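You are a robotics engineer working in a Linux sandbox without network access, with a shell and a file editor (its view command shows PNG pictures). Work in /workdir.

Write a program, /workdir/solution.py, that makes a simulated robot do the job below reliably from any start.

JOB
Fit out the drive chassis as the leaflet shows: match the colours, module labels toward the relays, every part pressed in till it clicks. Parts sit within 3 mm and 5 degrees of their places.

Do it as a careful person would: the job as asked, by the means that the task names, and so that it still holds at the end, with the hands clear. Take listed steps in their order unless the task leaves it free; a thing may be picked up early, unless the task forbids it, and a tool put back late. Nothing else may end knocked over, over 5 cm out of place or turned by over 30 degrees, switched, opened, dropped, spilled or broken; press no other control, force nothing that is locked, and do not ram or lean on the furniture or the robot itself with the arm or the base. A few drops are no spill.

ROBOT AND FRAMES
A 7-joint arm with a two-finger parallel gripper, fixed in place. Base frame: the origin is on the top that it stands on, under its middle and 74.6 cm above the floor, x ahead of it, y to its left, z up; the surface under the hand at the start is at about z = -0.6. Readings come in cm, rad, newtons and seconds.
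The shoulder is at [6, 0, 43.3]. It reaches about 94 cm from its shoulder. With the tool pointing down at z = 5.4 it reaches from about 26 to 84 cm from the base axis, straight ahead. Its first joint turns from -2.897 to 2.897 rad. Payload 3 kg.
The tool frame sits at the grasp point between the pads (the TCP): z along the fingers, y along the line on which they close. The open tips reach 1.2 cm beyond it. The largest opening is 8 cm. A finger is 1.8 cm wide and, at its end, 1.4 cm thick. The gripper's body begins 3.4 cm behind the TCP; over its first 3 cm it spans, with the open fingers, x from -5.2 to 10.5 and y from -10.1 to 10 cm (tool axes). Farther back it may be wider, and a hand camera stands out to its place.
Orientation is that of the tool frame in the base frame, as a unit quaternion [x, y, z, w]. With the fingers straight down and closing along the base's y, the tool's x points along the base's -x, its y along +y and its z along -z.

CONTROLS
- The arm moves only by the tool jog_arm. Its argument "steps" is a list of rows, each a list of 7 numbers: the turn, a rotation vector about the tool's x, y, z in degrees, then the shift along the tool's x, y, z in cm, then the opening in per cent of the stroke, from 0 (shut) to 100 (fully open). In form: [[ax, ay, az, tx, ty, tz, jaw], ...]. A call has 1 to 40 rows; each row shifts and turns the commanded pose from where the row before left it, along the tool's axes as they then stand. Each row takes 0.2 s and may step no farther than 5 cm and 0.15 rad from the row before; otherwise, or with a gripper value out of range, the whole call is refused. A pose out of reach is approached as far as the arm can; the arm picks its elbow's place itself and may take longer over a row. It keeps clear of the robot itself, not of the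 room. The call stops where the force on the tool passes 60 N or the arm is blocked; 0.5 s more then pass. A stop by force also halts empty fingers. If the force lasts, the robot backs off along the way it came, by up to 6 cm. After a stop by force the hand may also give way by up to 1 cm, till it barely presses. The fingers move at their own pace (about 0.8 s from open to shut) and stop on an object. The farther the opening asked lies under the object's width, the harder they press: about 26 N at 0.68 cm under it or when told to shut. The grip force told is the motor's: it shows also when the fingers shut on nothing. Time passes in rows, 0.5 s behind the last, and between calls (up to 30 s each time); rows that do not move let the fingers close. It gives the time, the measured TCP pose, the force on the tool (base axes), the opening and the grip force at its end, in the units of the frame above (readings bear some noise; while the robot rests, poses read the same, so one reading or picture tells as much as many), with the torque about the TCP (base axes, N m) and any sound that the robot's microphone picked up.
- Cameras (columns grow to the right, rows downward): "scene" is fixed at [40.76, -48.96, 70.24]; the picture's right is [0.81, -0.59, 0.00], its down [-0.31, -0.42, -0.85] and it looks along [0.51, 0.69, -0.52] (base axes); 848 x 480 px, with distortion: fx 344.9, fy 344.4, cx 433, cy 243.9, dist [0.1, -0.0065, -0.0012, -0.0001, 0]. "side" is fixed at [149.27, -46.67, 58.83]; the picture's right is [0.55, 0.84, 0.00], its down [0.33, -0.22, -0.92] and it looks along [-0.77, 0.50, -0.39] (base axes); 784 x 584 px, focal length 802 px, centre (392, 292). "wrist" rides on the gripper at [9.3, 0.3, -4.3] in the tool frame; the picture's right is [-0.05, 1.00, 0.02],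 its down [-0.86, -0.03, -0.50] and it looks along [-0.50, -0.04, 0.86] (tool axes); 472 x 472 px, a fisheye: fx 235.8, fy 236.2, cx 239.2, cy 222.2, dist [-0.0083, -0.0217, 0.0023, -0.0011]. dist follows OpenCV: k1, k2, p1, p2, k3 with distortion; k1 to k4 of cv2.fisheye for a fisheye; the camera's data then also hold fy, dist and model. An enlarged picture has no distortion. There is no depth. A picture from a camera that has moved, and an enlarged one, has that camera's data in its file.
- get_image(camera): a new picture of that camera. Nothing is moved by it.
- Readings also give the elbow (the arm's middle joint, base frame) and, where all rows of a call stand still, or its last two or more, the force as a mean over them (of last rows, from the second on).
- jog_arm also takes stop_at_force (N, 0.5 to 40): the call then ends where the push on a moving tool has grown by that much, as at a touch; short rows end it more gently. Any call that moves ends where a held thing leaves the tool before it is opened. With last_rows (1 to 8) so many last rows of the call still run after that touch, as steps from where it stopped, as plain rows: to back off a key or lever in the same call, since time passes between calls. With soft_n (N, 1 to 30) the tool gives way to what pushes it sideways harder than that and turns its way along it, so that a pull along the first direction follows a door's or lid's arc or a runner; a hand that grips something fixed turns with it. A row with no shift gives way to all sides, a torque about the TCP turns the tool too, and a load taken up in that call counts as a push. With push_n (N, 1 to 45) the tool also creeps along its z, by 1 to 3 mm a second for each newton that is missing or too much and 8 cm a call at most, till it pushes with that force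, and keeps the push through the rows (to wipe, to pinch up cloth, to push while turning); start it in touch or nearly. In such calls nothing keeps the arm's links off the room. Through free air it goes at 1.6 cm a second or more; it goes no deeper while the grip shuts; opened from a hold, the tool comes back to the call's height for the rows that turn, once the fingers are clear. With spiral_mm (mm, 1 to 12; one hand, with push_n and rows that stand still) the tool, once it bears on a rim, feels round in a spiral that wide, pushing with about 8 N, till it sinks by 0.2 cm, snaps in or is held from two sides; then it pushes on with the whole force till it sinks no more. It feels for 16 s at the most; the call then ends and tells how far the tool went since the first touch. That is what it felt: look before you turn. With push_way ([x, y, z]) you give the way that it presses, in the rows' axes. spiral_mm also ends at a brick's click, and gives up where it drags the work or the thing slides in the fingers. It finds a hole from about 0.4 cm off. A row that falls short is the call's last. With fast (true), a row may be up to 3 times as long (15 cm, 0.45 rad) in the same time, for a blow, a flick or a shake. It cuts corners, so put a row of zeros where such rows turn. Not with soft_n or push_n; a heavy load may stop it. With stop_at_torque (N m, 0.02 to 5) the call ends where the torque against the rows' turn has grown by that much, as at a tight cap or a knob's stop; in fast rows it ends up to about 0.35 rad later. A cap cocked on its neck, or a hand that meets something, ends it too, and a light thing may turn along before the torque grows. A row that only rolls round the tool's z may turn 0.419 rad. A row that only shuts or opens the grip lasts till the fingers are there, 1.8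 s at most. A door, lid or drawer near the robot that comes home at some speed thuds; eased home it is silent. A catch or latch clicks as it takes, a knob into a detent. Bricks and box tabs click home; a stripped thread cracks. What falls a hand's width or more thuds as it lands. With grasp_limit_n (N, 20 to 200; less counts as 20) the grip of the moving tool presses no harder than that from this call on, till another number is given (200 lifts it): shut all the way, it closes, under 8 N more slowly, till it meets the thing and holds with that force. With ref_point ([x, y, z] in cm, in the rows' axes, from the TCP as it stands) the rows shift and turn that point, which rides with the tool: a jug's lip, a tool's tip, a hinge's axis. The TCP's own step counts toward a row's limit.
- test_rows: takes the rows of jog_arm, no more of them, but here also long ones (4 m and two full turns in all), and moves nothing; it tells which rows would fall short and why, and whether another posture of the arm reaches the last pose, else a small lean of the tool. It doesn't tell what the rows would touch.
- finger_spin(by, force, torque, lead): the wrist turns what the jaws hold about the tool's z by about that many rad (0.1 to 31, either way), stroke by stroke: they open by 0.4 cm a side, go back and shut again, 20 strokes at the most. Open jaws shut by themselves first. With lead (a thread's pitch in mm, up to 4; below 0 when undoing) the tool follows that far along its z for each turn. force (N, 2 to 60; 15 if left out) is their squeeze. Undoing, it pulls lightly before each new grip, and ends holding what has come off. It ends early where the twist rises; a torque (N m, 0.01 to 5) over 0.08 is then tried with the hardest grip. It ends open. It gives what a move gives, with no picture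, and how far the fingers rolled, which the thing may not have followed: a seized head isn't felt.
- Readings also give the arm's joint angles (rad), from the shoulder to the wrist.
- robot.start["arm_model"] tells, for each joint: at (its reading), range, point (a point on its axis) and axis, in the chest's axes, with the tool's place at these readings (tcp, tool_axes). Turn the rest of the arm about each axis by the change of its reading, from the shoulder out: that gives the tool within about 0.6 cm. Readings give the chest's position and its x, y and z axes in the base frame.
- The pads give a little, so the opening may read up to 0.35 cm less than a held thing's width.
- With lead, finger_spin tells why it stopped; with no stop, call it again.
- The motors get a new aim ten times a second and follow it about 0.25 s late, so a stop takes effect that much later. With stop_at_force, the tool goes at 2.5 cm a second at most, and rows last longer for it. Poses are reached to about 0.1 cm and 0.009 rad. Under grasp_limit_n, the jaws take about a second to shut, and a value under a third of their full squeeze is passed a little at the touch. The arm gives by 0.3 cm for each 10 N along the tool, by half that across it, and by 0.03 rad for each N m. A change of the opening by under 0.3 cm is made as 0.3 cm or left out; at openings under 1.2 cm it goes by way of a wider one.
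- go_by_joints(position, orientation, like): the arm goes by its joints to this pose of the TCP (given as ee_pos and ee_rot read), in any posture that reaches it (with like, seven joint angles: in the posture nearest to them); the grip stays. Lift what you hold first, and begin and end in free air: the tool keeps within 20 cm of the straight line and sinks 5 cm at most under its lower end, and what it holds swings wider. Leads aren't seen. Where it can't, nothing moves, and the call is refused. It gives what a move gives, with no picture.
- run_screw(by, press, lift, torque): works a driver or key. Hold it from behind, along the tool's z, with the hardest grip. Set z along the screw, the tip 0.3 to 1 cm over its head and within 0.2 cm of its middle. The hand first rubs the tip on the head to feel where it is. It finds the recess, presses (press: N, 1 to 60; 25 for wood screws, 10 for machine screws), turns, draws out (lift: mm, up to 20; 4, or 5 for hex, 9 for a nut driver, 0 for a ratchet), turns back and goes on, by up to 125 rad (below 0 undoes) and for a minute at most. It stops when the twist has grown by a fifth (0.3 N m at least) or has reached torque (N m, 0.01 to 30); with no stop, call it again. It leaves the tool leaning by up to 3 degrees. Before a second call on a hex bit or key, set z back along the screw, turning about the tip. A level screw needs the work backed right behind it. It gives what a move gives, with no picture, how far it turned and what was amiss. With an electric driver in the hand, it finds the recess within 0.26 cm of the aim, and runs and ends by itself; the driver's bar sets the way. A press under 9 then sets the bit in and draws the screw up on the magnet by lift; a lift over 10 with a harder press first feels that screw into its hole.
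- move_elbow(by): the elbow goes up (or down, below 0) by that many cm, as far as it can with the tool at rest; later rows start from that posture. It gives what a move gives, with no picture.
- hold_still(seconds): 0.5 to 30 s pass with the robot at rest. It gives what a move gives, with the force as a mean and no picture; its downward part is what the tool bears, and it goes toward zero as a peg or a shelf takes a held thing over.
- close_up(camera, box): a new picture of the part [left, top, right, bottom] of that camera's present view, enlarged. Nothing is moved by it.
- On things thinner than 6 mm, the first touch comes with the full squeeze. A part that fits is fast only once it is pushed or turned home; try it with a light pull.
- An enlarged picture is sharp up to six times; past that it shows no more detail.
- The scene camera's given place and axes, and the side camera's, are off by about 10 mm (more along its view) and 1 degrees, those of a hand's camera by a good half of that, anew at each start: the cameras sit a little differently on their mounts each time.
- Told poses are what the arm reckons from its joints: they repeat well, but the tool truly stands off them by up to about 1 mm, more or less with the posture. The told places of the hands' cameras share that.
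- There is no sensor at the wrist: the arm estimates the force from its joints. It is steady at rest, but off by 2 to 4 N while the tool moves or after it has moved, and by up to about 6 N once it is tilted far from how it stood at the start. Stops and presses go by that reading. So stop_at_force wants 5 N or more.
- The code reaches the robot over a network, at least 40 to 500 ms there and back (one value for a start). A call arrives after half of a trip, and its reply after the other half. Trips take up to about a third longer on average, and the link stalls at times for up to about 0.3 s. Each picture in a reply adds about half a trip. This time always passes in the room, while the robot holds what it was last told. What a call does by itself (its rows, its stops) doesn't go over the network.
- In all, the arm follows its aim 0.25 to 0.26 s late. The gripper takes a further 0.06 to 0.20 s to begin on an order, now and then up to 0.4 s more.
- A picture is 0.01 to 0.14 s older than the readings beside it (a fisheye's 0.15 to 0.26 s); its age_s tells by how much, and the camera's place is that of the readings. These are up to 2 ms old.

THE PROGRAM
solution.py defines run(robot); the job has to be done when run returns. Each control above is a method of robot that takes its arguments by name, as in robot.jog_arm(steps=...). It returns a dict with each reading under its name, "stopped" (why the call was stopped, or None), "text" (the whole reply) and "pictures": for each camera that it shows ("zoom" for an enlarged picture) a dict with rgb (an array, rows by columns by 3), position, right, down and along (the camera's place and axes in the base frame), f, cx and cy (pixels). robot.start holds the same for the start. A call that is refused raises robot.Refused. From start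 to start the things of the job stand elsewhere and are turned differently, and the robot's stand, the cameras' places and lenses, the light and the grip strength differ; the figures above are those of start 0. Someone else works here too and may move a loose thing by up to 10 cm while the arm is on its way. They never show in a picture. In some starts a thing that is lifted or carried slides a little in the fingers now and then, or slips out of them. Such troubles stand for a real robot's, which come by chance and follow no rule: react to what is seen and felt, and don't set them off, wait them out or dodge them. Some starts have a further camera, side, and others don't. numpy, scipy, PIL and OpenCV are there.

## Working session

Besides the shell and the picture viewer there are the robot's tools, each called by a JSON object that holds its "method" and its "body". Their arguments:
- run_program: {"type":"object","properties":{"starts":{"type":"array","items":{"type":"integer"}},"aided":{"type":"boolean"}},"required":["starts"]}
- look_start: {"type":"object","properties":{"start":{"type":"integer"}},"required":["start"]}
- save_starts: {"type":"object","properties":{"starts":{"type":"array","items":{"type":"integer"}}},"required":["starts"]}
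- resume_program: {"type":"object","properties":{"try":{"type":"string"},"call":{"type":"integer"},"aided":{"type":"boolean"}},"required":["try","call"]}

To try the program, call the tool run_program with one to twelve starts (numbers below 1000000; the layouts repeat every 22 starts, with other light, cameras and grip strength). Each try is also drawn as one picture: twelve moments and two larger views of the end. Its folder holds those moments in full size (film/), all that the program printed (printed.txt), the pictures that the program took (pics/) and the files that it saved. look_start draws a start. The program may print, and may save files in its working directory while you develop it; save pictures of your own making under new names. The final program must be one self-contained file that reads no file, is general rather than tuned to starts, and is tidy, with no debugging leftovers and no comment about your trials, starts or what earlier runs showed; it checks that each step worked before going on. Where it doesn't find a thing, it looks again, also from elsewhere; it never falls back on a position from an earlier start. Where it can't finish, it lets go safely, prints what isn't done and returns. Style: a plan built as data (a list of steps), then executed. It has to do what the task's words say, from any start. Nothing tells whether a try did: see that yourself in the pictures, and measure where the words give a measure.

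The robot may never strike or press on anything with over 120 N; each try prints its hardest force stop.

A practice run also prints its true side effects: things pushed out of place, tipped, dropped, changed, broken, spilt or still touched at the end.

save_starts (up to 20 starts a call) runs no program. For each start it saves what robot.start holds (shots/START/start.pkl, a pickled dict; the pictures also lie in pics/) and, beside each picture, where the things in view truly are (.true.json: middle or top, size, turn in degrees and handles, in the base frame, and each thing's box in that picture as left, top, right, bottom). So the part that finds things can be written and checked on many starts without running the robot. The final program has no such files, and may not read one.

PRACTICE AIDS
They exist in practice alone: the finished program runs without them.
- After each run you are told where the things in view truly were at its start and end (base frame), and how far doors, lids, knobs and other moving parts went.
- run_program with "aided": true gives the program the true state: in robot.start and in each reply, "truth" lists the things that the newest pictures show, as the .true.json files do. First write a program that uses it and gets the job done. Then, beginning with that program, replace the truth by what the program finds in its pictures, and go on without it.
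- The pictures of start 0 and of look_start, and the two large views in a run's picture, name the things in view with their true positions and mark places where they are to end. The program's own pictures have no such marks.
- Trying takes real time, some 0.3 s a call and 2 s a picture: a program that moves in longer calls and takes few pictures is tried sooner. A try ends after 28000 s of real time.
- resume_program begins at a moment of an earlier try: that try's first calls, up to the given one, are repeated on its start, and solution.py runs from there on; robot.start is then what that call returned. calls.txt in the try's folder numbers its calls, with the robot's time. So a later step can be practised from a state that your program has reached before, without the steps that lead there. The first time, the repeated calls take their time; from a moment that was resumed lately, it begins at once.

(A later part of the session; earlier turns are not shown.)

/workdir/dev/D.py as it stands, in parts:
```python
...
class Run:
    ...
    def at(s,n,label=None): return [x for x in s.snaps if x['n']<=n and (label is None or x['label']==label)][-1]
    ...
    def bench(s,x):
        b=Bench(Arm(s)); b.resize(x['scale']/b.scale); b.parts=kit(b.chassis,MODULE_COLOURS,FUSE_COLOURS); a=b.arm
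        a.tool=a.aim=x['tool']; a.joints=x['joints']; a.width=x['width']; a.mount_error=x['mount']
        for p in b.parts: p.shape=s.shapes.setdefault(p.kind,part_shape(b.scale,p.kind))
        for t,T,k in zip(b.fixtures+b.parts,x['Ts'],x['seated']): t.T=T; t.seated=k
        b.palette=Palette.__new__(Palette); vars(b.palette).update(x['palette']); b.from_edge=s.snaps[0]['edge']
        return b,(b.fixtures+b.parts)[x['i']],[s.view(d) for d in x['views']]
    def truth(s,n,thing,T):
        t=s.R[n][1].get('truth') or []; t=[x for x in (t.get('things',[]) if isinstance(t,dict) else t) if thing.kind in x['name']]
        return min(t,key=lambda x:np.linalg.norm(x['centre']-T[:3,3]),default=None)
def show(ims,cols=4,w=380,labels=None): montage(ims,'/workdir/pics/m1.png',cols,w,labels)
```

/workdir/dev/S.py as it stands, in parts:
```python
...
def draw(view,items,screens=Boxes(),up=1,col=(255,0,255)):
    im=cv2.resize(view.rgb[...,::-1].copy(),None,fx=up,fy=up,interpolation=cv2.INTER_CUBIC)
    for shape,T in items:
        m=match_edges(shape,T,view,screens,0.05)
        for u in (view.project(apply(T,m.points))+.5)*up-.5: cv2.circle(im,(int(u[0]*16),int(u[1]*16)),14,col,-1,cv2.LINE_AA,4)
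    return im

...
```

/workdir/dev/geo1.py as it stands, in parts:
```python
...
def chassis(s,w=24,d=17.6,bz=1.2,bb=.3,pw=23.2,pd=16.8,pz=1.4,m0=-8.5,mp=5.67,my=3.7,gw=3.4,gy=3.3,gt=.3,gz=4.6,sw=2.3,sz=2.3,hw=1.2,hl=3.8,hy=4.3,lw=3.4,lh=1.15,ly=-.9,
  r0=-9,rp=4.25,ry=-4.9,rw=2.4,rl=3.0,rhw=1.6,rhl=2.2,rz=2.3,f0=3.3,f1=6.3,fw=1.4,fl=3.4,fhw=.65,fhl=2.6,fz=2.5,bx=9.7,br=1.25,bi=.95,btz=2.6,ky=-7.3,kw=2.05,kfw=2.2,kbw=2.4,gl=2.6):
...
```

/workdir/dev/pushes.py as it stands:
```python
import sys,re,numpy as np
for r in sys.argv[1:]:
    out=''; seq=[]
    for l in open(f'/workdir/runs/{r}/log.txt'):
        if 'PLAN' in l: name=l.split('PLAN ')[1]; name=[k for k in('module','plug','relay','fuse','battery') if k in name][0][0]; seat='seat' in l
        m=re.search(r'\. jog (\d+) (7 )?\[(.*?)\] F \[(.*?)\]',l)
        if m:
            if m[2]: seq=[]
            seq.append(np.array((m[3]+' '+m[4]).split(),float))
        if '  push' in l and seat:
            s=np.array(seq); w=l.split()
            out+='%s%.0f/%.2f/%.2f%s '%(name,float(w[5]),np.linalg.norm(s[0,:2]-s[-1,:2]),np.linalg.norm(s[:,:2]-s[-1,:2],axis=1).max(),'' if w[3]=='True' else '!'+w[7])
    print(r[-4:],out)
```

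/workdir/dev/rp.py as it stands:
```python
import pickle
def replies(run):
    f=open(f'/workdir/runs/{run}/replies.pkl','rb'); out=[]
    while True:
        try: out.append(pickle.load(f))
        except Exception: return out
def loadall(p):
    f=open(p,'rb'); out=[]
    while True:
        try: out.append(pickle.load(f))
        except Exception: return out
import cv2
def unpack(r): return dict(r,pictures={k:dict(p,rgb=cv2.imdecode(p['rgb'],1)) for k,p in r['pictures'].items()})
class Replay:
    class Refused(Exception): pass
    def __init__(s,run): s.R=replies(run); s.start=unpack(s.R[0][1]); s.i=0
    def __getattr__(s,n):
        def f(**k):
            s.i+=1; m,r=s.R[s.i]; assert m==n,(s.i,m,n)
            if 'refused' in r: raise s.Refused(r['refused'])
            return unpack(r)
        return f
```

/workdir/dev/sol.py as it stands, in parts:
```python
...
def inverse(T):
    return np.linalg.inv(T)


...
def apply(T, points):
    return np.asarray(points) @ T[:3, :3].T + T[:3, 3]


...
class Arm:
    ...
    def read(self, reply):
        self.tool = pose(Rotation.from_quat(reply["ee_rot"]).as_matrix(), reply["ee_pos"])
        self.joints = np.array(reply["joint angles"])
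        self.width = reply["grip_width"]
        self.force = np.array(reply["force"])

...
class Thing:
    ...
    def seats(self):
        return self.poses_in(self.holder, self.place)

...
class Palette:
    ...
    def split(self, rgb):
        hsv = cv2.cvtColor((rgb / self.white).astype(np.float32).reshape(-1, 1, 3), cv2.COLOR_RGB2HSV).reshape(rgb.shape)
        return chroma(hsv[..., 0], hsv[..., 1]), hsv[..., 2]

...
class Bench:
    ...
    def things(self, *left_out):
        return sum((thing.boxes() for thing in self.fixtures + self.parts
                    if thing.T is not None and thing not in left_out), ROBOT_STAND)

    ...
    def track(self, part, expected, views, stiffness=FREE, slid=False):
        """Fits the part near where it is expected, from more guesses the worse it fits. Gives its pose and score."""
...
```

```bash
cd /workdir/dev; export OMP_NUM_THREADS=1 OPENBLAS_NUM_THREADS=1; ./lg 016_start144 760 1100 | grep -E "  push" | awk '{printf "%s %s/%s ", $1,$6,$8}'; echo;  ./lg 016_start144 1688 1970 | grep -E " push" | awk '{printf "%s %s/%s ", $1,$6,$8}'; echo; ./lg 016_start144 1712 1738 | grep -vP "truth (?!blue)" | cut -c1-110 | awk '/truth/{t=$6 $7 $8 " " $10;next}{print $0, t; t=""}' | sed 's/ \. jog//' ; ./lg 016_start144 1968 1979 | grep -vP "truth (?!blue)" | cut -c1-110 | awk '/truth/{t=$6 $7 $8 " " $10;next}{print $0, t; t=""}'; python3 pushes.py 016_start144 | cut -c1-600
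```

```text
[1732] 51.3/0.75 [1755] 49.3/0.78 [1779] 49.0/0.79 [1803] 52.2/0.77 [1827] 52.4/0.77 [1839] 20.1/1.03 [1871] 52.2/0.73 [1895] 53.5/0.73 [1907] 20.6/0.96 [1930] 48.9/0.76 [1953] 49.8/0.73 [1965] 18.5/0.97 
[1712] 4 [40.99 51.17 6.02] F [ 0. -0. -0.] w 1.04 58  (41.0,51.1,4.5) 1
[1713] 2 [40.96 51.18 5.73] F [ 0. -0. -0.] w 1.04 59  (41.0,51.1,4.2) 1
[1714] 17 7 [40.98 51.13 5.1 ] F [-1. 0. -1.] w 1.04 58 stopped in row 8: touch (41.1,51.0,3.6) 1
[1715] 1 [41. 51.13 5.1 ] F [-0. -4. 4.] w 1.04 59  
[1716] 1 [41. 51.12 5.09] F [-1. -4. 9.] w 1.04 59  (41.1,51.0,3.6) 0
[1717] 1 [41. 51.12 5.09] F [-3. -4. 14.] w 1.04 59  
[1718] 1 [41. 51.12 5.08] F [-2. -4. 17.] w 1.04 59  
[1719] 1 [41. 51.11 5.08] F [-4. -3. 19.] w 1.04 60  
[1720] 1 [41. 51.11 5.08] F [-3. -4. 23.] w 1.04 59  
[1721] 1 [41.01 51.1 5.08] F [-2. -1. 23.] w 1.04 59  
[1722] 1 [41.01 51.1 5.08] F [-4. -3. 28.] w 1.04 59  
[1723] 1 [41.01 51.1 5.08] F [-2. -2. 29.] w 1.04 59  
[1724] 1 [41.01 51.1 5.07] F [-4. -4. 34.] w 1.04 59  
[1725] 1 [41.01 51.1 5.07] F [-2. -3. 35.] w 1.04 59  
[1726] 1 [41.01 51.08 5.07] F [-2. -1. 36.] w 1.04 59  (41.1,51.0,3.6) 1
[1727] 1 [41.01 51.08 5.06] F [-3. -3. 40.] w 1.04 59  
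[1728] 1 [41.01 51.09 5.06] F [-4. -4. 42.] w 1.04 59  (41.1,51.0,3.6) 1
[1729] 1 [41.01 51.08 5.06] F [-3. -4. 46.] w 1.04 59  
[1730] 1 [41.01 51.06 5.08] F [-2. -1. 47.] w 1.04 59  
[1731] 1 [41.01 51.07 5.07] F [-4. -3. 51.] w 1.04 59  (41.1,51.0,3.5) 1
[1732] 8 [41.04 51.11 5.09] F [ 1. -0. 1.] w 1.04 59  
[1732] push False False peak 51.3 left 0.75 
[1733] 4 15 [40.94 51.21 6.75] F [-2. -0. -1.] w 1.04 59  
[1734] measure 0.91 d[-0.01 -0. 0. ] r[-0. -0.4 -0.8] [40.96 51.09 5.24] up[0.01 0.01 1. ] (41.0,51.1,5.3) 1
[1735] refit chassis 0.81 d[ 0.01 0. -0. ] r[-0. 0. -0.] 
[1736] 4 [40.98 51.29 6.09] F [-1. 0. -1.] w 1.04 59  (41.0,51.2,4.6) 0
[1737] 2 [41. 51.19 5.8 ] F [ 0. 1. -1.] w 1.04 59  (41.1,51.1,4.3) 0
[1738] 17 7 [41.07 51.11 5.14] F [-0. 0. 0.] w 1.04 59 stopped in row 8: touch (41.1,51.0,3.6) 0
[1968] . jog 5 [41.06 51.39 12.67] F [ 0. 0. -2.] w 1.04 59  (41.1,51.3,11.2) 0
[1969] . go_ 0 [38.23 56.53 13.41] F [-1. 0. -3.] w 1.04 59  (38.3,56.5,11.9) 3
[1970] . go_ 0 [34.38 61.51 14.22] F [-1. 2. -1.] w 1.04 59  (34.6,61.5,12.7) 4
[1971] . go_ 0 [29.47 66.15 15.15] F [-1. 1. -1.] w 1.04 59  (29.7,66.1,13.6) 3
[1972] . go_ 0 [29.47 66.13 13.16] F [-2. 0. 1.] w 1.04 59  (29.7,66.1,11.7) 3
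[1973] . hol 0 [29.47 66.13 13.2 ] F [-2. 0. 1.] w 1.04 60  
[1974] . jog 14 10 [29.45 66.21 6.73] F [ 1. 1. -0.] w 1.04 59  (29.7,66.2,5.2) 3
[1975] . jog 16 7 [29.5 66.16 4.49] F [ 1. -0. -1.] w 1.04 59 stopped in row 15: touch (29.7,66.1,3.0) 3
[1976] . jog 1 [29.5 66.15 4.47] F [ 1. -0. -1.] w 2.74 0  (29.5,66.7,3.0) 9
[1976] let go at [29.52 66.23 2.97] up[0.04 0.01 1. ] in holder [19.58 1.01 0.12] click False 
[1977] . jog 6 [29.5 66.2 6.53] F [ 1. 1. -1.] w 2.74 0  (29.4,66.8,5.0) 5
[1978] . jog 4 [29.45 66.09 10.91] F [-0. 1. -2.] w 2.74 0  (29.3,66.7,9.4) 5
[1979] . go_ 0 [57.18 -7.87 44.87] F [-2. -1. -1.] w 2.74 0  (56.7,-7.2,43.5) 25
t144 m10/0.07/0.07 m10/0.03/0.03 m15/0.03/0.03 m12/0.02/0.04 p49/0.13/0.13!0.41 p50/0.05/0.07!0.40 p19/0.02/0.04!0.71 p51/0.08/0.09!0.45 p49/0.05/0.06!0.46 p20/0.03/0.03!0.72 p51/0.03/0.05!0.48 p49/0.10/0.10!0.49 p47/0.10/0.10!0.42 p50/0.14/0.14!0.54 p51/0.03/0.04!0.49 p17/0.02/0.03!0.73 p12/0.01/0.04 p5/0.01/0.01 p11/0.06/0.07 p17/0.14/0.14 r17/0.02/0.05 r14/0.06/0.06 r13/0.09/0.09 f14/0.05/0.06 f51/0.06/0.06!0.75 f49/0.01/0.06!0.78 f49/0.17/0.17!0.79 f52/0.01/0.07!0.77 f52/0.03/0.08!0.77 f20/0.04/0.06!1.03 f52/0.01/0.08!0.73 f54/0.02/0.08!0.73 f21/0.05/0.05!0.96 f49/0.02/0.07!0.76 f50/0.05/0
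```

```bash
cd /workdir/dev; export OMP_NUM_THREADS=1 OPENBLAS_NUM_THREADS=1; cat > t12.py <<'E'
from D import *
import re
r=Run('016_start144'); ims=[]
for l in open('/workdir/runs/016_start144/log.txt'):
    if '  push' in l:
        n=int(l.split(']')[0][1:]); x=r.at(n,'measure'); b,p,v=r.bench(x)
        if p.name not in('white plug','blue fuse','red fuse','orange plug'): continue
        T,s=b.track(p,x['T'],v); G=inverse(b.arm.tool)@T
        y=r.snaps[[i for i,s_ in enumerate(r.snaps) if s_ is x][0]+2]; b2=r.bench(y)[0]; p2=b2.parts[b.parts.index(p)]; seat=p2.seats()[0]
        b.arm.read(r.R[x['n']+4][1]); Tt=b.arm.tool@G; t=r.truth(x['n']+4,p,Tt); t2=r.truth(n-1,p,Tt)
        print(n,p.name,l.split()[3],l.split()[7],'mine',(inverse(seat)@Tt)[:3,3].round(2),'true',apply(inverse(seat),t['centre']).round(2),t['yaw'],t['tilt'],'end',apply(inverse(seat),t2['centre']).round(2),t2['tilt'],'seat yaw %.1f'%np.degrees(np.arctan2(seat[1,0],seat[0,0])))
for n in (800,1735):
    x=r.at(n,'refit'); b,h,v=r.bench(x); ims.append(draw(v[-1],[(h.shape,h.T)]+([(b.chassis.shape,b.chassis.T)] if n<900 else []),b.things(b.chassis,h)))
show(ims,2,600)
E
python3 t12.py | sed 's/  */ /g'
```

```text
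814 white plug False 0.41 mine [ 0.05 -0.05 0.53] true [-0.18 -0.13 0.55] -60.0 0 end [-0.05 -0.11 0.35] 1 seat yaw 124.2
835 white plug False 0.40 mine [ 0.05 -0. 0.5 ] true [-0.13 -0.05 0.47] -60.0 1 end [-0.13 -0.05 0.37] 2 seat yaw 124.1
846 white plug False 0.71 mine [ 0.02 -0.18 0.71] true [-0.16 -0.3 0.67] -61.0 1 end [-0.24 -0.24 0.67] 1 seat yaw 124.1
867 white plug False 0.45 mine [0.02 0.1 0.55] true [-0.16 0.05 0.49] -60.0 1 end [-0.08 -0.01 0.39] 2 seat yaw 124.1
887 white plug False 0.46 mine [0.16 0. 0.5 ] true [-0.07 -0.02 0.48] -61.0 1 end [-0.07 -0.02 0.38] 2 seat yaw 124.1
898 white plug False 0.72 mine [-0.17 0.08 0.72] true [-0.37 0.06 0.67] -60.0 1 end [-0.29 0. 0.67] 1 seat yaw 124.1
928 white plug False 0.48 mine [ 0.01 -0.02 0.52] true [ 0.04 -0.02 0.52] 120.0 0 end [-0.04 0.03 0.42] 1 seat yaw 124.2
948 white plug False 0.49 mine [ 0.04 -0.05 0.59] true [ 0.06 -0.15 0.61] 119.0 1 end [-0.02 -0.09 0.41] 1 seat yaw 124.1
968 white plug False 0.42 mine [0. 0.16 0.57] true [-0. 0.13 0.51] 120.0 0 end [-0.06 0.05 0.41] 0 seat yaw 124.1
989 white plug False 0.54 mine [-0.05 -0.15 0.73] true [ 0.04 -0.15 0.71] 120.0 0 end [-0.04 -0.1 0.41] 1 seat yaw 124.0
1009 white plug False 0.49 mine [-0.12 0. 0.53] true [-0.08 0.04 0.51] 119.0 1 end [-0.08 0.04 0.51] 0 seat yaw 123.9
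1020 white plug False 0.73 mine [0.2 0.01 0.73] true [0.2 0.1 0.71] 120.0 1 end [0.2 0.1 0.71] 0 seat yaw 123.8
1105 white plug True 0.07 mine [-0.02 -0.09 0.38] true [-0.02 -0.04 0.34] -56.0 2 end [-0.07 -0.13 0.04] 2 seat yaw 123.8
1193 orange plug True 0.02 mine [-0.01 -0.1 0.02] true [-0.1 -0.02 0.02] 125.0 1 end [-0.1 -0.02 0.02] 1 seat yaw 124.3
1654 red fuse True 0.09 mine [-0.07 -0.05 0.78] true [-0.15 -0.08 0.76] -58.0 2 end [-0.1 0. 0.06] 2 seat yaw 124.3
1732 blue fuse False 0.75 mine [-0.07 0.01 0.76] true [-0.1 -0.04 0.76] 120.0 1 end [-0.1 -0.04 0.66] 1 seat yaw 124.3
1755 blue fuse False 0.78 mine [-0.1 -0.02 0.79] true [-0.09 -0.03 0.77] 120.0 0 end [-0.09 -0.03 0.77] 1 seat yaw 124.3
1779 blue fuse False 0.79 mine [0.05 0.11 1.01] true [ 0.05 -0. 0.96] 120.0 1 end [-0.09 -0.03 0.76] 1 seat yaw 124.3
1803 blue fuse False 0.77 mine [-0.07 -0.12 0.77] true [-0.07 -0.17 0.76] 120.0 0 end [-0.07 -0.17 0.76] 1 seat yaw 124.3
1827 blue fuse False 0.77 mine [-0.1 0.01 0.77] true [-0.1 -0.03 0.75] 120.0 0 end [-0.1 -0.03 0.75] 1 seat yaw 124.3
1839 blue fuse False 1.03 mine [ 0.1 -0.09 1.01] true [ 0.06 -0.13 0.95] 120.0 0 end [ 0.15 -0.19 0.95] 0 seat yaw 124.3
1871 blue fuse False 0.73 mine [-0.1 -0.05 0.77] true [-0.09 -0.15 0.74] 120.0 1 end [-0.17 -0.09 0.74] 2 seat yaw 124.3
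1895 blue fuse False 0.73 mine [-0.1 -0.08 0.75] true [-0.09 -0.15 0.74] 120.0 0 end [-0.17 -0.09 0.74] 1 seat yaw 124.3
1907 blue fuse False 0.96 mine [0.13 0.11 0.93] true [0.17 0.05 0.94] 120.0 0 end [ 0.19 -0.09 0.94] 0 seat yaw 124.3
1930 blue fuse False 0.76 mine [-0.09 -0.08 0.77] true [-0.09 -0.14 0.74] 120.0 1 end [-0.09 -0.14 0.74] 1 seat yaw 124.3
1953 blue fuse False 0.73 mine [-0.1 -0. 0.75] true [-0.17 -0.08 0.74] 120.0 0 end [-0.17 -0.08 0.74] 1 seat yaw 124.3
1965 blue fuse False 0.97 mine [ 0.15 -0.05 0.96] true [ 0.19 -0.09 0.94] 120.0 0 end [ 0.22 -0.22 0.94] 0 seat yaw 124.3
```

View /workdir/pics/m1.png

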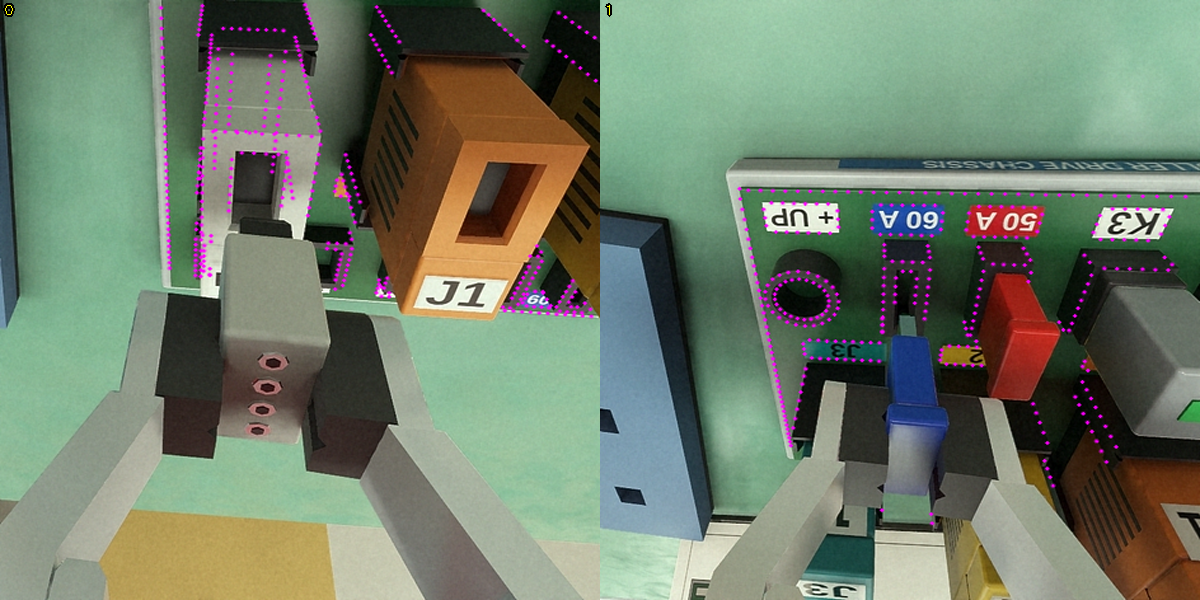

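```bash
cd /workdir/dev && wc -l src/*.py && cat src/10_geometry.py src/20_shapes.py src/30_view.py
```

```text
   240 src/10_geometry.py
   126 src/20_shapes.py
   134 src/30_view.py
   252 src/40_arm.py
   163 src/50_fixtures.py
   126 src/60_parts.py
   322 src/70_scene.py
   325 src/80_planning.py
   239 src/85_handling.py
    87 src/90_job.py
  2014 total
"""Fits out the drive chassis: modules, terminal plugs, relays, fuses and the clock battery.

Everything is found with the wrist camera, by fitting box models to the edges in its pictures.
Lengths are in cm, poses are 4 x 4 matrices in the base frame.
"""
import itertools
import re
from dataclasses import dataclass, replace
from functools import cache, partial

import cv2
import numpy as np
from scipy.optimize import least_squares
from scipy.sparse import csr_matrix
from scipy.spatial.transform import Rotation

X, Y, Z = np.eye(3)
DEG = np.pi / 180


# ---------------------------------------------------------------- geometry

def unit(v):
    return v / (np.linalg.norm(v, axis=-1, keepdims=True) + 1e-12)


def dot(a, b):
    return np.einsum("...i,...i->...", a, b)


def turn(vector):
    return Rotation.from_rotvec(vector).as_matrix()


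def turn_vector(matrix):
    return Rotation.from_matrix(matrix).as_rotvec()


def pose(rotation=np.eye(3), at=(0, 0, 0)):
    batch = np.broadcast_shapes(np.shape(rotation)[:-2], np.shape(at)[:-1])
    T = np.zeros(batch + (4, 4))
    T[..., :3, :3], T[..., :3, 3], T[..., 3, 3] = rotation, at, 1
    return T


def inverse(T):
    return np.linalg.inv(T)


def shifted(T, by):
    return pose(at=by) @ T


def apply(T, points):
    return np.asarray(points) @ T[:3, :3].T + T[:3, 3]


def heading(angle):
    return np.array([np.cos(angle), np.sin(angle), 0.0])


def with_up(up, yaws):
    """Orientations in which the part's direction up points up, turned by these degrees."""
    side = unit(np.cross(Y if abs(up[1]) < 0.9 else Z, up))
    return turn(np.outer(yaws, Z) * DEG) @ np.array([side, np.cross(up, side), up])


def gap(A, B):
    """Distance and angle in degrees between two poses."""
    return (np.linalg.norm(A[:3, 3] - B[:3, 3]),
            np.linalg.norm(turn_vector(A[:3, :3].T @ B[:3, :3])) / DEG)


class Boxes:
    """A set of solid boxes, each with a pose and half sizes."""

    def __init__(self, poses=(), halves=()):
        self.poses = np.reshape(poses, (-1, 4, 4))
        self.halves = np.reshape(halves, (-1, 3))

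    def __add__(self, other):
        return Boxes(np.r_[self.poses, other.poses], np.r_[self.halves, other.halves])

    def __getitem__(self, chosen):
        return Boxes(self.poses[chosen], self.halves[chosen])

    def moved(self, T):
        return Boxes(T @ self.poses, self.halves)

    def grown(self, by):
        return Boxes(self.poses, np.maximum(self.halves + by, 0.01))

    def reach(self, way):
        """How far each box reaches in this direction."""
        return self.poses[:, :3, 3] @ way + dot(np.abs(way @ self.poses[:, :3, :3]), self.halves)

    def distances(self, points):
        """Signed distance of each point from each box, as boxes by points."""
        local = (points[None] - self.poses[:, None, :3, 3]) @ self.poses[:, :3, :3]
        over = np.abs(local) - self.halves[:, None]
        outside = np.maximum(over, 0)
        return np.sqrt(dot(outside, outside)) + np.minimum(over.max(-1), 0)

    def near(self, point, radius):
        return self[self.distances(np.array([point]))[:, 0] < radius]

    def clearance(self, poses, halves, enough=3.0):
        """How far other boxes stay from these, by their separating axes; at most enough."""
        batch = poses.shape[:-2]
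        poses, halves = poses.reshape(-1, 4, 4), np.broadcast_to(halves, batch + (3,)).reshape(-1, 3)
        room = np.full(len(poses), enough)
        reach = dot(np.abs(poses[:, :3, :3]), halves[:, None]) + enough
        for T, half in zip(self.poses, self.halves):
            apart = poses[:, :3, 3] - T[:3, 3]
            close = np.flatnonzero((np.abs(apart) < reach + np.abs(T[:3, :3]) @ half).all(1) & (room > -0.5))
            if not len(close):
                continue
            R, t, size = T[:3, :3].T @ poses[close, :3, :3], apart[close] @ T[:3, :3], halves[close]
            A, i, j = np.abs(R), [1, 2, 0], [2, 0, 1]
            own = np.abs(t) - half - dot(A, size[:, None])
            other = np.abs((t[:, None] @ R)[:, 0]) - size - half @ A
            crossed = (np.abs(t[:, j, None] * R[:, i] - t[:, i, None] * R[:, j])
                       - half[i, None] * A[:, j] - half[j, None] * A[:, i]
                       - size[:, None, i] * A[:, :, j] - size[:, None, j] * A[:, :, i])
            crossed = np.where(A < 0.995, crossed / np.sqrt(np.maximum(1 - A ** 2, 1e-3)), -np.inf)
            room[close] = np.minimum(room[close], np.c_[own, other, crossed.reshape(-1, 9)].max(1))
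        return room.reshape(batch)

    def first_hit(self, eye, rays):
        """Where each ray first enters a box, in multiples of its length."""
        hit = np.full(len(rays), np.inf)
        ways = unit(rays)
        for T, half in zip(self.poses, self.halves):
            to_box = T[:3, 3] - eye
            slack = to_box @ to_box - half @ half
            aimed = np.flatnonzero(ways @ to_box > (np.sqrt(slack) if slack > 0 else -np.inf))
            if len(aimed):
                pace = 1 / (T[:3, :3].T @ rays[aimed].T + 1e-12)
                middle, spread = (to_box @ T[:3, :3])[:, None] * pace, half[:, None] * np.abs(pace)
                enter, leave = (middle - spread).max(0), (middle + spread).min(0)
                hit[aimed] = np.minimum(hit[aimed], np.where((enter < leave) & (enter > 0), enter, np.inf))
        return hit


class Shape:
    """A rigid model: solids, points along its edges and painted points on its faces.

    Extents are given at full size, as (low, high) or as a width about zero.
    """

    def __init__(self, scale, spacing):
        self.scale, self.spacing = scale, spacing
        self.solids = Boxes()
        self.lines = []
        self.skin = np.zeros((0, 6))
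        self.paint = np.zeros(0, "U8")

    def bounds(self, *extents):
        spans = [(-e / 2, e / 2) if np.isscalar(e) else sorted(e) for e in extents]
        return self.scale * np.array(spans, float).T

    def line(self, a, b, normal, other, bevel=0.0, outline_only=False, fine=False):
        count = int(np.linalg.norm(b - a) / self.scale / self.spacing + 0.77) or 1
        for t in (np.arange(count) + 0.8) / (count + 0.6):
            self.lines.append([*(a + t * (b - a)), *unit(b - a), *normal, *other, bevel, outline_only, fine])

    def solid(self, x, y, z):
        low, high = self.bounds(x, y, z)
        self.solids += Boxes(pose(at=(low + high) / 2), (high - low) / 2)
        return (low + high) / 2, (high - low) / 2

    def coat(self, points, normals, paint):
        self.skin = np.r_[self.skin, np.c_[points, np.broadcast_to(normals, np.shape(points))]]
        self.paint = np.r_[self.paint, [paint] * len(points)]

    def box(self, x, y, z, paint="", bevel=0.0, joined=()):
        """A solid box. Faces whose normals are listed in joined have no edges of their own."""
        middle, half = self.solid(x, y, z)
        faces = [n for n in (X, -X, Y, -Y, Z, -Z) if not any(n @ j > 0.5 for j in joined)]
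        for n, m in itertools.combinations(faces, 2):
            if n @ m == 0:
                corner, along = middle + (n + m) * half, np.cross(n, m) * (half - bevel)
                self.line(corner - along, corner + along, n, m, bevel)
        for n in faces if paint else ():
            counts = np.where(n, 1, np.ceil(half / self.spacing / 1.5)).astype(int)
            grid = np.array(list(itertools.product(*[(2 * np.arange(c) + 1) / c - 1 for c in counts])))
            self.coat(middle + (grid + n) * half, n, paint)

    def patch(self, x, y, z, normal=Z, paint=""):
        """A rectangle on a face: a label, or the mouth of a hole."""
        low, high = self.bounds(x, y, z)
        middle, half = (low + high) / 2, (high - low) / 2
        fine = np.median(half) < 0.15
        for n in (X, -X, Y, -Y, Z, -Z):
            if n @ normal == 0:
                along = np.cross(n, normal) * half
                self.line(middle + n * half - along, middle + n * half + along, normal, normal, fine=fine)
        self.paint[(np.abs(self.skin[:, :3] - middle) < half + 0.05).all(1)] = paint

    def ring(self, x, y, z, radius, normal=Z, height=0.0, paint=""):
        """A circular edge; with a height, also the wall of the drum behind it."""
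        for angle in np.arange(24) * 15 * DEG:
            out, along = heading(angle), heading(angle + np.pi / 2)
            at = self.scale * (np.array([x, y, z]) + radius * out)
            self.lines.append([*at, *along, *normal, *out, 0, False, False])
            if height:
                wall = -self.scale * height * normal
                self.line(at, at + wall, heading(angle - 7.5 * DEG), heading(angle + 7.5 * DEG), 0, True)
                self.coat(at + np.outer((0.15, 0.5, 0.85), wall), out, paint)

    def done(self):
        self.lines = np.array(self.lines)
        self.fine = self.lines[:, 14] > 0
        centres = self.solids.poses[:, :3, 3]
        self.low, self.high = (centres - self.solids.halves).min(0), (centres + self.solids.halves).max(0)
        return self

    def edges_from(self, eye, chosen=slice(None)):
        """Edge points as seen from eye (in the shape's frame), their directions and weights."""
        lines = self.lines[chosen]
        at, along, n, m = lines[:, 0:3], lines[:, 3:6], lines[:, 6:9], lines[:, 9:12]
        bevel, outline_only = lines[:, 12], lines[:, 13] > 0
        sight = unit(eye - at)
        front, back = np.maximum(dot(n, sight), dot(m, sight)), np.minimum(dot(n, sight), dot(m, sight))
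        across = unit(np.cross(along, sight))
        across *= np.sign(dot(across, n + m))[:, None]
        bulge = np.where((back < 0)[:, None], across, unit(n + m))
        facing = np.where(outline_only, front > 0, np.clip(front / 0.2, 0, 1))
        weight = facing * np.where(back < 0, 1, np.where(outline_only, 0, np.where(bevel > 0.02, 0.3, 1)))
        return at + bevel[:, None] * (bulge - n - m), along, weight


def span(middle, width):
    return middle - width / 2, middle + width / 2


def level(at):
    return at, at


# ---------------------------------------------------------------- the things of the job

BOARD_TOP, TRAY_TOP = 1.6, 2.0
MODULE_X, MODULE_Y = (-8.4, -2.8, 2.8, 8.4), 3.6
RELAY_X, FUSE_X, BATTERY_X, FRONT_Y = (-9.0, -4.8, -0.6), (3.2, 6.2), 9.6, -4.8
PLUG_ON_MODULE = (0, 1.3, 3.65)
MODULE_FOOT_Y, FUSE_SHOULDER = 0.8, 0.6
FOOT_LENGTH = {"module": 0.9, "plug": 0.8, "relay": 0.8, "fuse": 1.0, "battery": 1.05}
SLOPE_WHEN_LYING = {"fuse": 0.075, "relay": -0.017}
MODULE_LABELS = [(x, -0.9, 3.4) for x in MODULE_X]
FUSE_LABELS = [(x, -7.3, 2.2) for x in FUSE_X]
LABELS = MODULE_LABELS + FUSE_LABELS + [(x, -7.3, 2.0) for x in RELAY_X] + [(BATTERY_X, -7.3, 2.4)]
NARROW_SLOTS = ([(x, 7.0, 0.52, 2.53) for x in (-1.0, 3.5)]
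                + [(x, y, 1.12, 2.53) for x, y in ((-6, -9), (0, -9), (6, -9), (0, -1.5))])
TRAY_SLOTS = {
    "module tray": [(x, y, 1.12, 3.73) for x in (-4.2, 4.2) for y in (-5.4, 7.0)],
    "plug tray": NARROW_SLOTS + [(x, y, 1.52, 2.13) for x, y in ((-6, -1.5), (6, -1.5), (-6, 7))],
}
LEAFLET_FACE = pose(turn(X * 60 * DEG), (0, 0, 0.5))
ROBOT_STAND = Boxes(pose(at=[(-4, 0, 3), (3, 0, 30)]), [(19.5, 22.5, 7.5), (10, 12, 22)])


def chassis_shape(scale):
    shape = Shape(scale, 0.4)
    shape.solid(24, 17.6, (0, 1.4))
    shape.box(23, 16.6, (1.4, BOARD_TOP), joined=[-Z])
    for x, y, width in LABELS:
        shape.patch(span(x, width), span(y, 1.12), level(BOARD_TOP))
    for x in MODULE_X:
        shape.box(span(x, 2.2), span(MODULE_Y, 6.56), (BOARD_TOP, 2.6), joined=[-Z, Y, -Y])
        shape.patch(span(x, 1.26), span(MODULE_Y + MODULE_FOOT_Y, 3.84), level(2.6))
        for end in (-1, 1):
            lip, wall, back = MODULE_Y + end * np.array([2.6, 3.28, 3.6])
            shape.box(span(x, 3.32), (wall, back), (BOARD_TOP, 4.55), joined=[-Z, Z, -end * Y])
            for side in (-1, 1):
                shape.box(span(x + side * 1.51, 0.3), (lip, wall), (BOARD_TOP, 4.55),
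                          joined=[-Z, Z, end * Y, -side * X])
    sockets = [(x, 2.4, 3.0, 1.66, 2.26, 2.48) for x in RELAY_X] + [(x, 1.4, 3.4, 0.65, 2.65, 2.68) for x in FUSE_X]
    for x, width, length, hole_width, hole_length, top in sockets:
        shape.box(span(x, width), span(FRONT_Y, length), (BOARD_TOP, top), joined=[-Z])
        shape.patch(span(x, hole_width), span(FRONT_Y, hole_length), level(top))
    shape.solid(span(BATTERY_X, 2.2), span(FRONT_Y, 2.2), (BOARD_TOP, 2.72))
    for radius in (0.91, 1.23):
        shape.ring(BATTERY_X, FRONT_Y, 2.72, radius)
    return shape.done()


def tray_shape(scale, name):
    shape = Shape(scale, 0.4)
    shape.box(20, 26, (0, TRAY_TOP), joined=[-Z])
    for x, y, width, length in TRAY_SLOTS[name]:
        shape.patch(span(x, width), span(y, length), level(TRAY_TOP))
    return shape.done()


def leaflet_shape():
    shape = Shape(1.0, 1.0)
    corners = apply(LEAFLET_FACE, [(-21, 0, 0), (21, 0, 0), (21, 30, 0), (-21, 30, 0)])
    for a, b in zip(corners, np.roll(corners, 1, 0)):
        shape.line(a, b, LEAFLET_FACE[:3, 2], LEAFLET_FACE[:3, 2])
    shape.solids = Boxes(LEAFLET_FACE @ pose(at=(0, 15, -0.3)), (21, 15.3, 0.3))
    shape.solid(42, (0, 19.3), (0, 0.4))
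    for height in (5, 10, 15, 20):
        shape.solid(30, (0.6 * height, 19.3), (0, height))
    return shape.done()


def part_shape(scale, kind):
    """Parts stand with z up, their thin side along x and a module's label toward -y."""
    shape = Shape(scale, 0.3 if kind == "module" else 0.15)

    def foot(width, y, low, high, paint):
        shape.box(width, y, (low + 0.18, high), paint, joined=[Z])
        shape.box(width - 0.2, (y[0] + 0.1, y[1] - 0.1), (low, low + 0.18), paint, joined=[Z])

    if kind == "module":
        shape.box(2.6, 6.4, (-2.2, 2.2), "body", 0.13, joined=[Z])
        shape.box(2.6, (-3.2, -0.6), (2.2, 3.1), "body", 0.13, joined=[-Z, Y])
        shape.box(2.6, (-0.6, 3.2), (2.2, 3.1), "body", joined=[-Z, -Y])
        foot(1.0, span(MODULE_FOOT_Y, 3.6), -3.1, -2.2, "metal")
        shape.patch(1.26, span(1.3, 2.66), level(3.1), paint="mixed")
        shape.patch(2.1, (-2.7, -1.3), level(3.1), paint="mixed")
        shape.patch(2.1, level(-3.2), (0.75, 2.13), -Y, "mixed")
        for side, vent in itertools.product((-1, 1), range(-3, 4)):
            shape.patch(level(side * 1.31), span(0.6 * vent - 0.09, 0.22), (-1.0, 1.2), side * X, "mixed")
    elif kind == "plug":
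        shape.box(1.6, 3.2, (-0.55, 1.35), "body", 0.12)
        foot(1.0, (-1.2, 1.2), -1.35, -0.55, "black")
    elif kind == "relay":
        shape.box(2.1, 2.7, (-0.7, 2.08), "body", 0.13, joined=[-Z])
        shape.box(2.2, 2.8, (-1.3, -0.7), "black", 0.1)
        foot(1.4, (-1.0, 1.0), -2.1, -1.3, "metal")
        shape.patch(0.82, 0.82, level(2.11), paint="mixed")
    elif kind == "fuse":
        shape.box(0.9, 2.9, (-0.6, 1.2), "body", 0.1, joined=[Z])
        shape.box(1.2, 3.0, (1.2, 1.6), "body", 0.1)
        foot(0.4, (-1.2, 1.2), -1.6, -0.6, "metal")
    else:
        for x, y, low in ((1.25, 1.25, -0.5), (1.25, 1.25, -1.6), (1.68, 0.6, -1.6), (0.6, 1.68, -1.6)):
            shape.solid(x, y, (low, 1.7))
        shape.ring(0, 0, 1.54, 0.84, Z, 3.08, "body")
        shape.ring(0, 0, -1.54, 0.84, -Z)
        shape.ring(0, 0, 1.7, 0.28)
        for end in (Z, -Z):
            shape.coat(scale * (1.6 * end + 0.45 * np.array([X, -X, Y, -Y])), end, "metal")
    return shape.done()


@cache
def hand_boxes(opening):
    """Three boxes for each finger, two for the body, then what stands out of it; in the tool frame."""
    hand, inner = Shape(1.0, 1.0), opening / 2
    for side in (-1, 1):
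        hand.solid(1.8, (side * inner, side * (inner + 1.4)), (-0.7, 1.2))
        hand.solids += Boxes(pose(turn(X * side * 30 * DEG), (0, side * (inner + 1.55), -1.35)), (0.9, 0.35, 1.18))
        hand.solid(2.1, (side * (inner + 1.1), side * (inner + 2.6)), (-3.4, -2.1))
    hand.solid(4.2, 20.2, (-5.5, -3.4))
    hand.solid(5.8, 20.2, (-12.5, -5.5))
    hand.solid((-5.25, -2.9), 3.1, (-8.0, -4.4))
    hand.solid(8.8, 8.8, (-27, -10.5))
    hand.solid((0, 9), (-9, 0), (-16, -11))
    camera = Boxes([pose(turn(Y * -34 * DEG), (9.25, 0, -6.4)), pose(turn(Y * -25 * DEG), (5.7, 0, -8.1))],
                   [(1.2, 1.25, 1.2), (3.3, 0.6, 0.6)])
    return hand.solids + camera


# ---------------------------------------------------------------- pictures and edge fitting

class View:
    """A wrist picture with its lens and the camera's pose."""

    def __init__(self, picture):
        self.rgb = np.ascontiguousarray(picture["rgb"])
        self.size = np.array(self.rgb.shape[1::-1])
        self.focal = np.array([picture["f"], picture.get("fy", picture["f"])])
        self.centre = np.array([picture["cx"], picture["cy"]]) - 0.5
        self.fisheye = picture["dist"] if picture.get("model") == "fisheye" else None
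        axes = np.column_stack([picture["right"], picture["down"], picture["along"]])
        self.told = pose(Rotation.from_matrix(axes).as_matrix(), picture["position"])
        self.camera = self.told
        self.hand = Boxes()

    @property
    def eye(self):
        return self.camera[:3, 3]

    def bent(self, angle):
        return angle * np.polyval([*self.fisheye[::-1], 1], angle ** 2)

    def project(self, points):
        c = (points - self.eye) @ self.camera[:3, :3]
        if self.fisheye is None:
            factor = 1 / np.maximum(c[..., 2], 1e-3)
        else:
            radius = np.hypot(c[..., 0], c[..., 1]) + 1e-9
            factor = self.bent(np.minimum(np.arctan2(radius, c[..., 2]), 1.3)) / radius
        return c[..., :2] * factor[..., None] * self.focal + self.centre

    def rays(self, pixels):
        flat = (pixels - self.centre) / self.focal
        if self.fisheye is not None:
            radius, angles = np.linalg.norm(flat, axis=-1, keepdims=True) + 1e-9, np.linspace(0, 1.3, 99)
            flat = flat * np.tan(np.interp(radius, self.bent(angles), angles)) / radius
        return unit(flat @ self.camera[:3, :2].T + self.camera[:3, 2])

    def shows(self, pixels, margin=1.0):
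        off = pixels - self.size / 2 + 0.5
        if self.fisheye is not None:
            return np.linalg.norm(off, axis=-1) < 0.47 * self.size.min() - margin
        return (np.abs(off) < self.size / 2 - margin).all(-1)

    def resolution(self, point):
        """Pixels to the centimetre at that point."""
        return self.focal[0] / np.linalg.norm(point - self.eye)


def sample(image, pixels):
    """The image's values at these pixels, interpolated."""
    flat = pixels.reshape(-1, 2)
    grid = np.zeros((len(flat) // 1024 + 1, 1024, 2), np.float32)
    grid.reshape(-1, 2)[:len(flat)] = flat
    values = cv2.remap(image, grid, None, cv2.INTER_LINEAR, borderMode=cv2.BORDER_REPLICATE)
    return values.reshape((-1,) + image.shape[2:])[:len(flat)].reshape(pixels.shape[:-1] + image.shape[2:])


@dataclass
class EdgeMatch:
    """Model edge points paired with the planes of sight through the picture's edges."""
    view: View
    index: np.ndarray
    points: np.ndarray
    planes: np.ndarray
    weight: np.ndarray
    strength: np.ndarray

    def misfit(self, T):
        return dot(apply(T, self.points) - self.view.eye, self.planes)


def match_edges(shape, T, view, screens, reach):
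    """Searches across each visible edge of the shape, up to reach cm, for an edge in the picture."""
    points, along, weight = shape.edges_from(apply(inverse(T), view.eye))
    world = apply(T, points)
    pixels = view.project(world)
    tangents = view.project(apply(T, points + 0.05 * along)) - pixels
    resolution = view.resolution(T[:3, 3])
    width = int(np.clip(reach * resolution, 2, 40)) + 2
    index = np.flatnonzero((weight > 0) & ~(shape.fine & (reach > 0.2)) & view.shows(pixels, width / 2 + 1)
                           & (np.linalg.norm(tangents, axis=1) > 0.015 * resolution))
    screens = screens + view.hand + shape.solids.grown(-0.06).moved(T)
    index = index[screens.first_hit(view.eye, world[index] - view.eye) > 1]
    pixels, tangents = pixels[index], unit(tangents[index])
    normals = tangents[:, ::-1] * (1, -1)

    steps = np.arange(-width - 1, width + 2)
    probes = pixels[:, None] + steps[:, None] * normals[:, None]
    image = view.rgb.astype(np.float32)
    profile = sum(sample(image, probes + t * tangents[:, None]) for t in (-3, -1, 1, 3)) / 4
    slope = np.linalg.norm(profile[:, 2:] - profile[:, :-2], axis=2)
    left, mid, right = slope[:, :-2], slope[:, 1:-1], slope[:, 2:]
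    merit = np.sqrt(mid) * (mid >= left) * (mid > right) * np.exp(-(steps[2:-2] / width) ** 2)
    best = merit.argmax(1)
    left, mid, right = (a[np.arange(len(best)), best] for a in (left, mid, right))
    offset = steps[2:-2][best] + np.clip(0.5 * (right - left) / (2 * mid - left - right + 1e-6), -0.5, 0.5)
    found = pixels + offset[:, None] * normals
    planes = unit(np.cross(view.rays(found - tangents), view.rays(found + tangents)))
    strength = np.clip((mid - 5) / 15, 0, 1) * (merit.max(1, initial=0) > 0)
    return EdgeMatch(view, index, points[index], planes, weight[index], strength)


def robust(misfit, tolerance):
    return 1 / (1 + (misfit / tolerance) ** 2) ** 2


def nudged(T, step):
    """The pose turned about its own origin by step[:3] and shifted by step[3:6]."""
    return pose(turn(step[:3]) @ T[:3, :3], T[:3, 3] + step[3:6])


FREE = np.array([1, 1, 1, 0.3, 0.3, 0.3])
LEVEL = np.array([1e7, 1e7, 1, 0.3, 0.3, 0.3])


def fit_pose(shape, T, views, screens, reaches=(0.4, 0.25, 0.15, 0.1, 0.07), stiffness=FREE):
    """Moves the shape onto the pictures' edges. Gives its pose and the share of its edges that agree."""
    first, matches = T, []
    for reach in reaches:
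        matches = [match_edges(shape, T, view, screens, reach) for view in views]
        points, planes = (np.concatenate([getattr(m, key) for m in matches]) for key in ("points", "planes"))
        trust = np.concatenate([m.weight * m.strength for m in matches])
        for _ in range(3):
            misfit = np.concatenate([m.misfit(T) for m in matches])
            J = np.c_[np.cross(points @ T[:3, :3].T, planes), planes]
            weighted = J.T * trust * robust(misfit, 0.7 * reach)
            drift = np.r_[turn_vector(T[:3, :3] @ first[:3, :3].T), T[:3, 3] - first[:3, 3]]
            T = nudged(T, -np.linalg.solve(weighted @ J + np.diag(stiffness), weighted @ misfit + stiffness * drift))
    agree = sum((m.weight * m.strength)[np.abs(m.misfit(T)) < 0.8 * reaches[-1]].sum() for m in matches)
    return T, agree / (sum(m.weight.sum() for m in matches) + 3)
```

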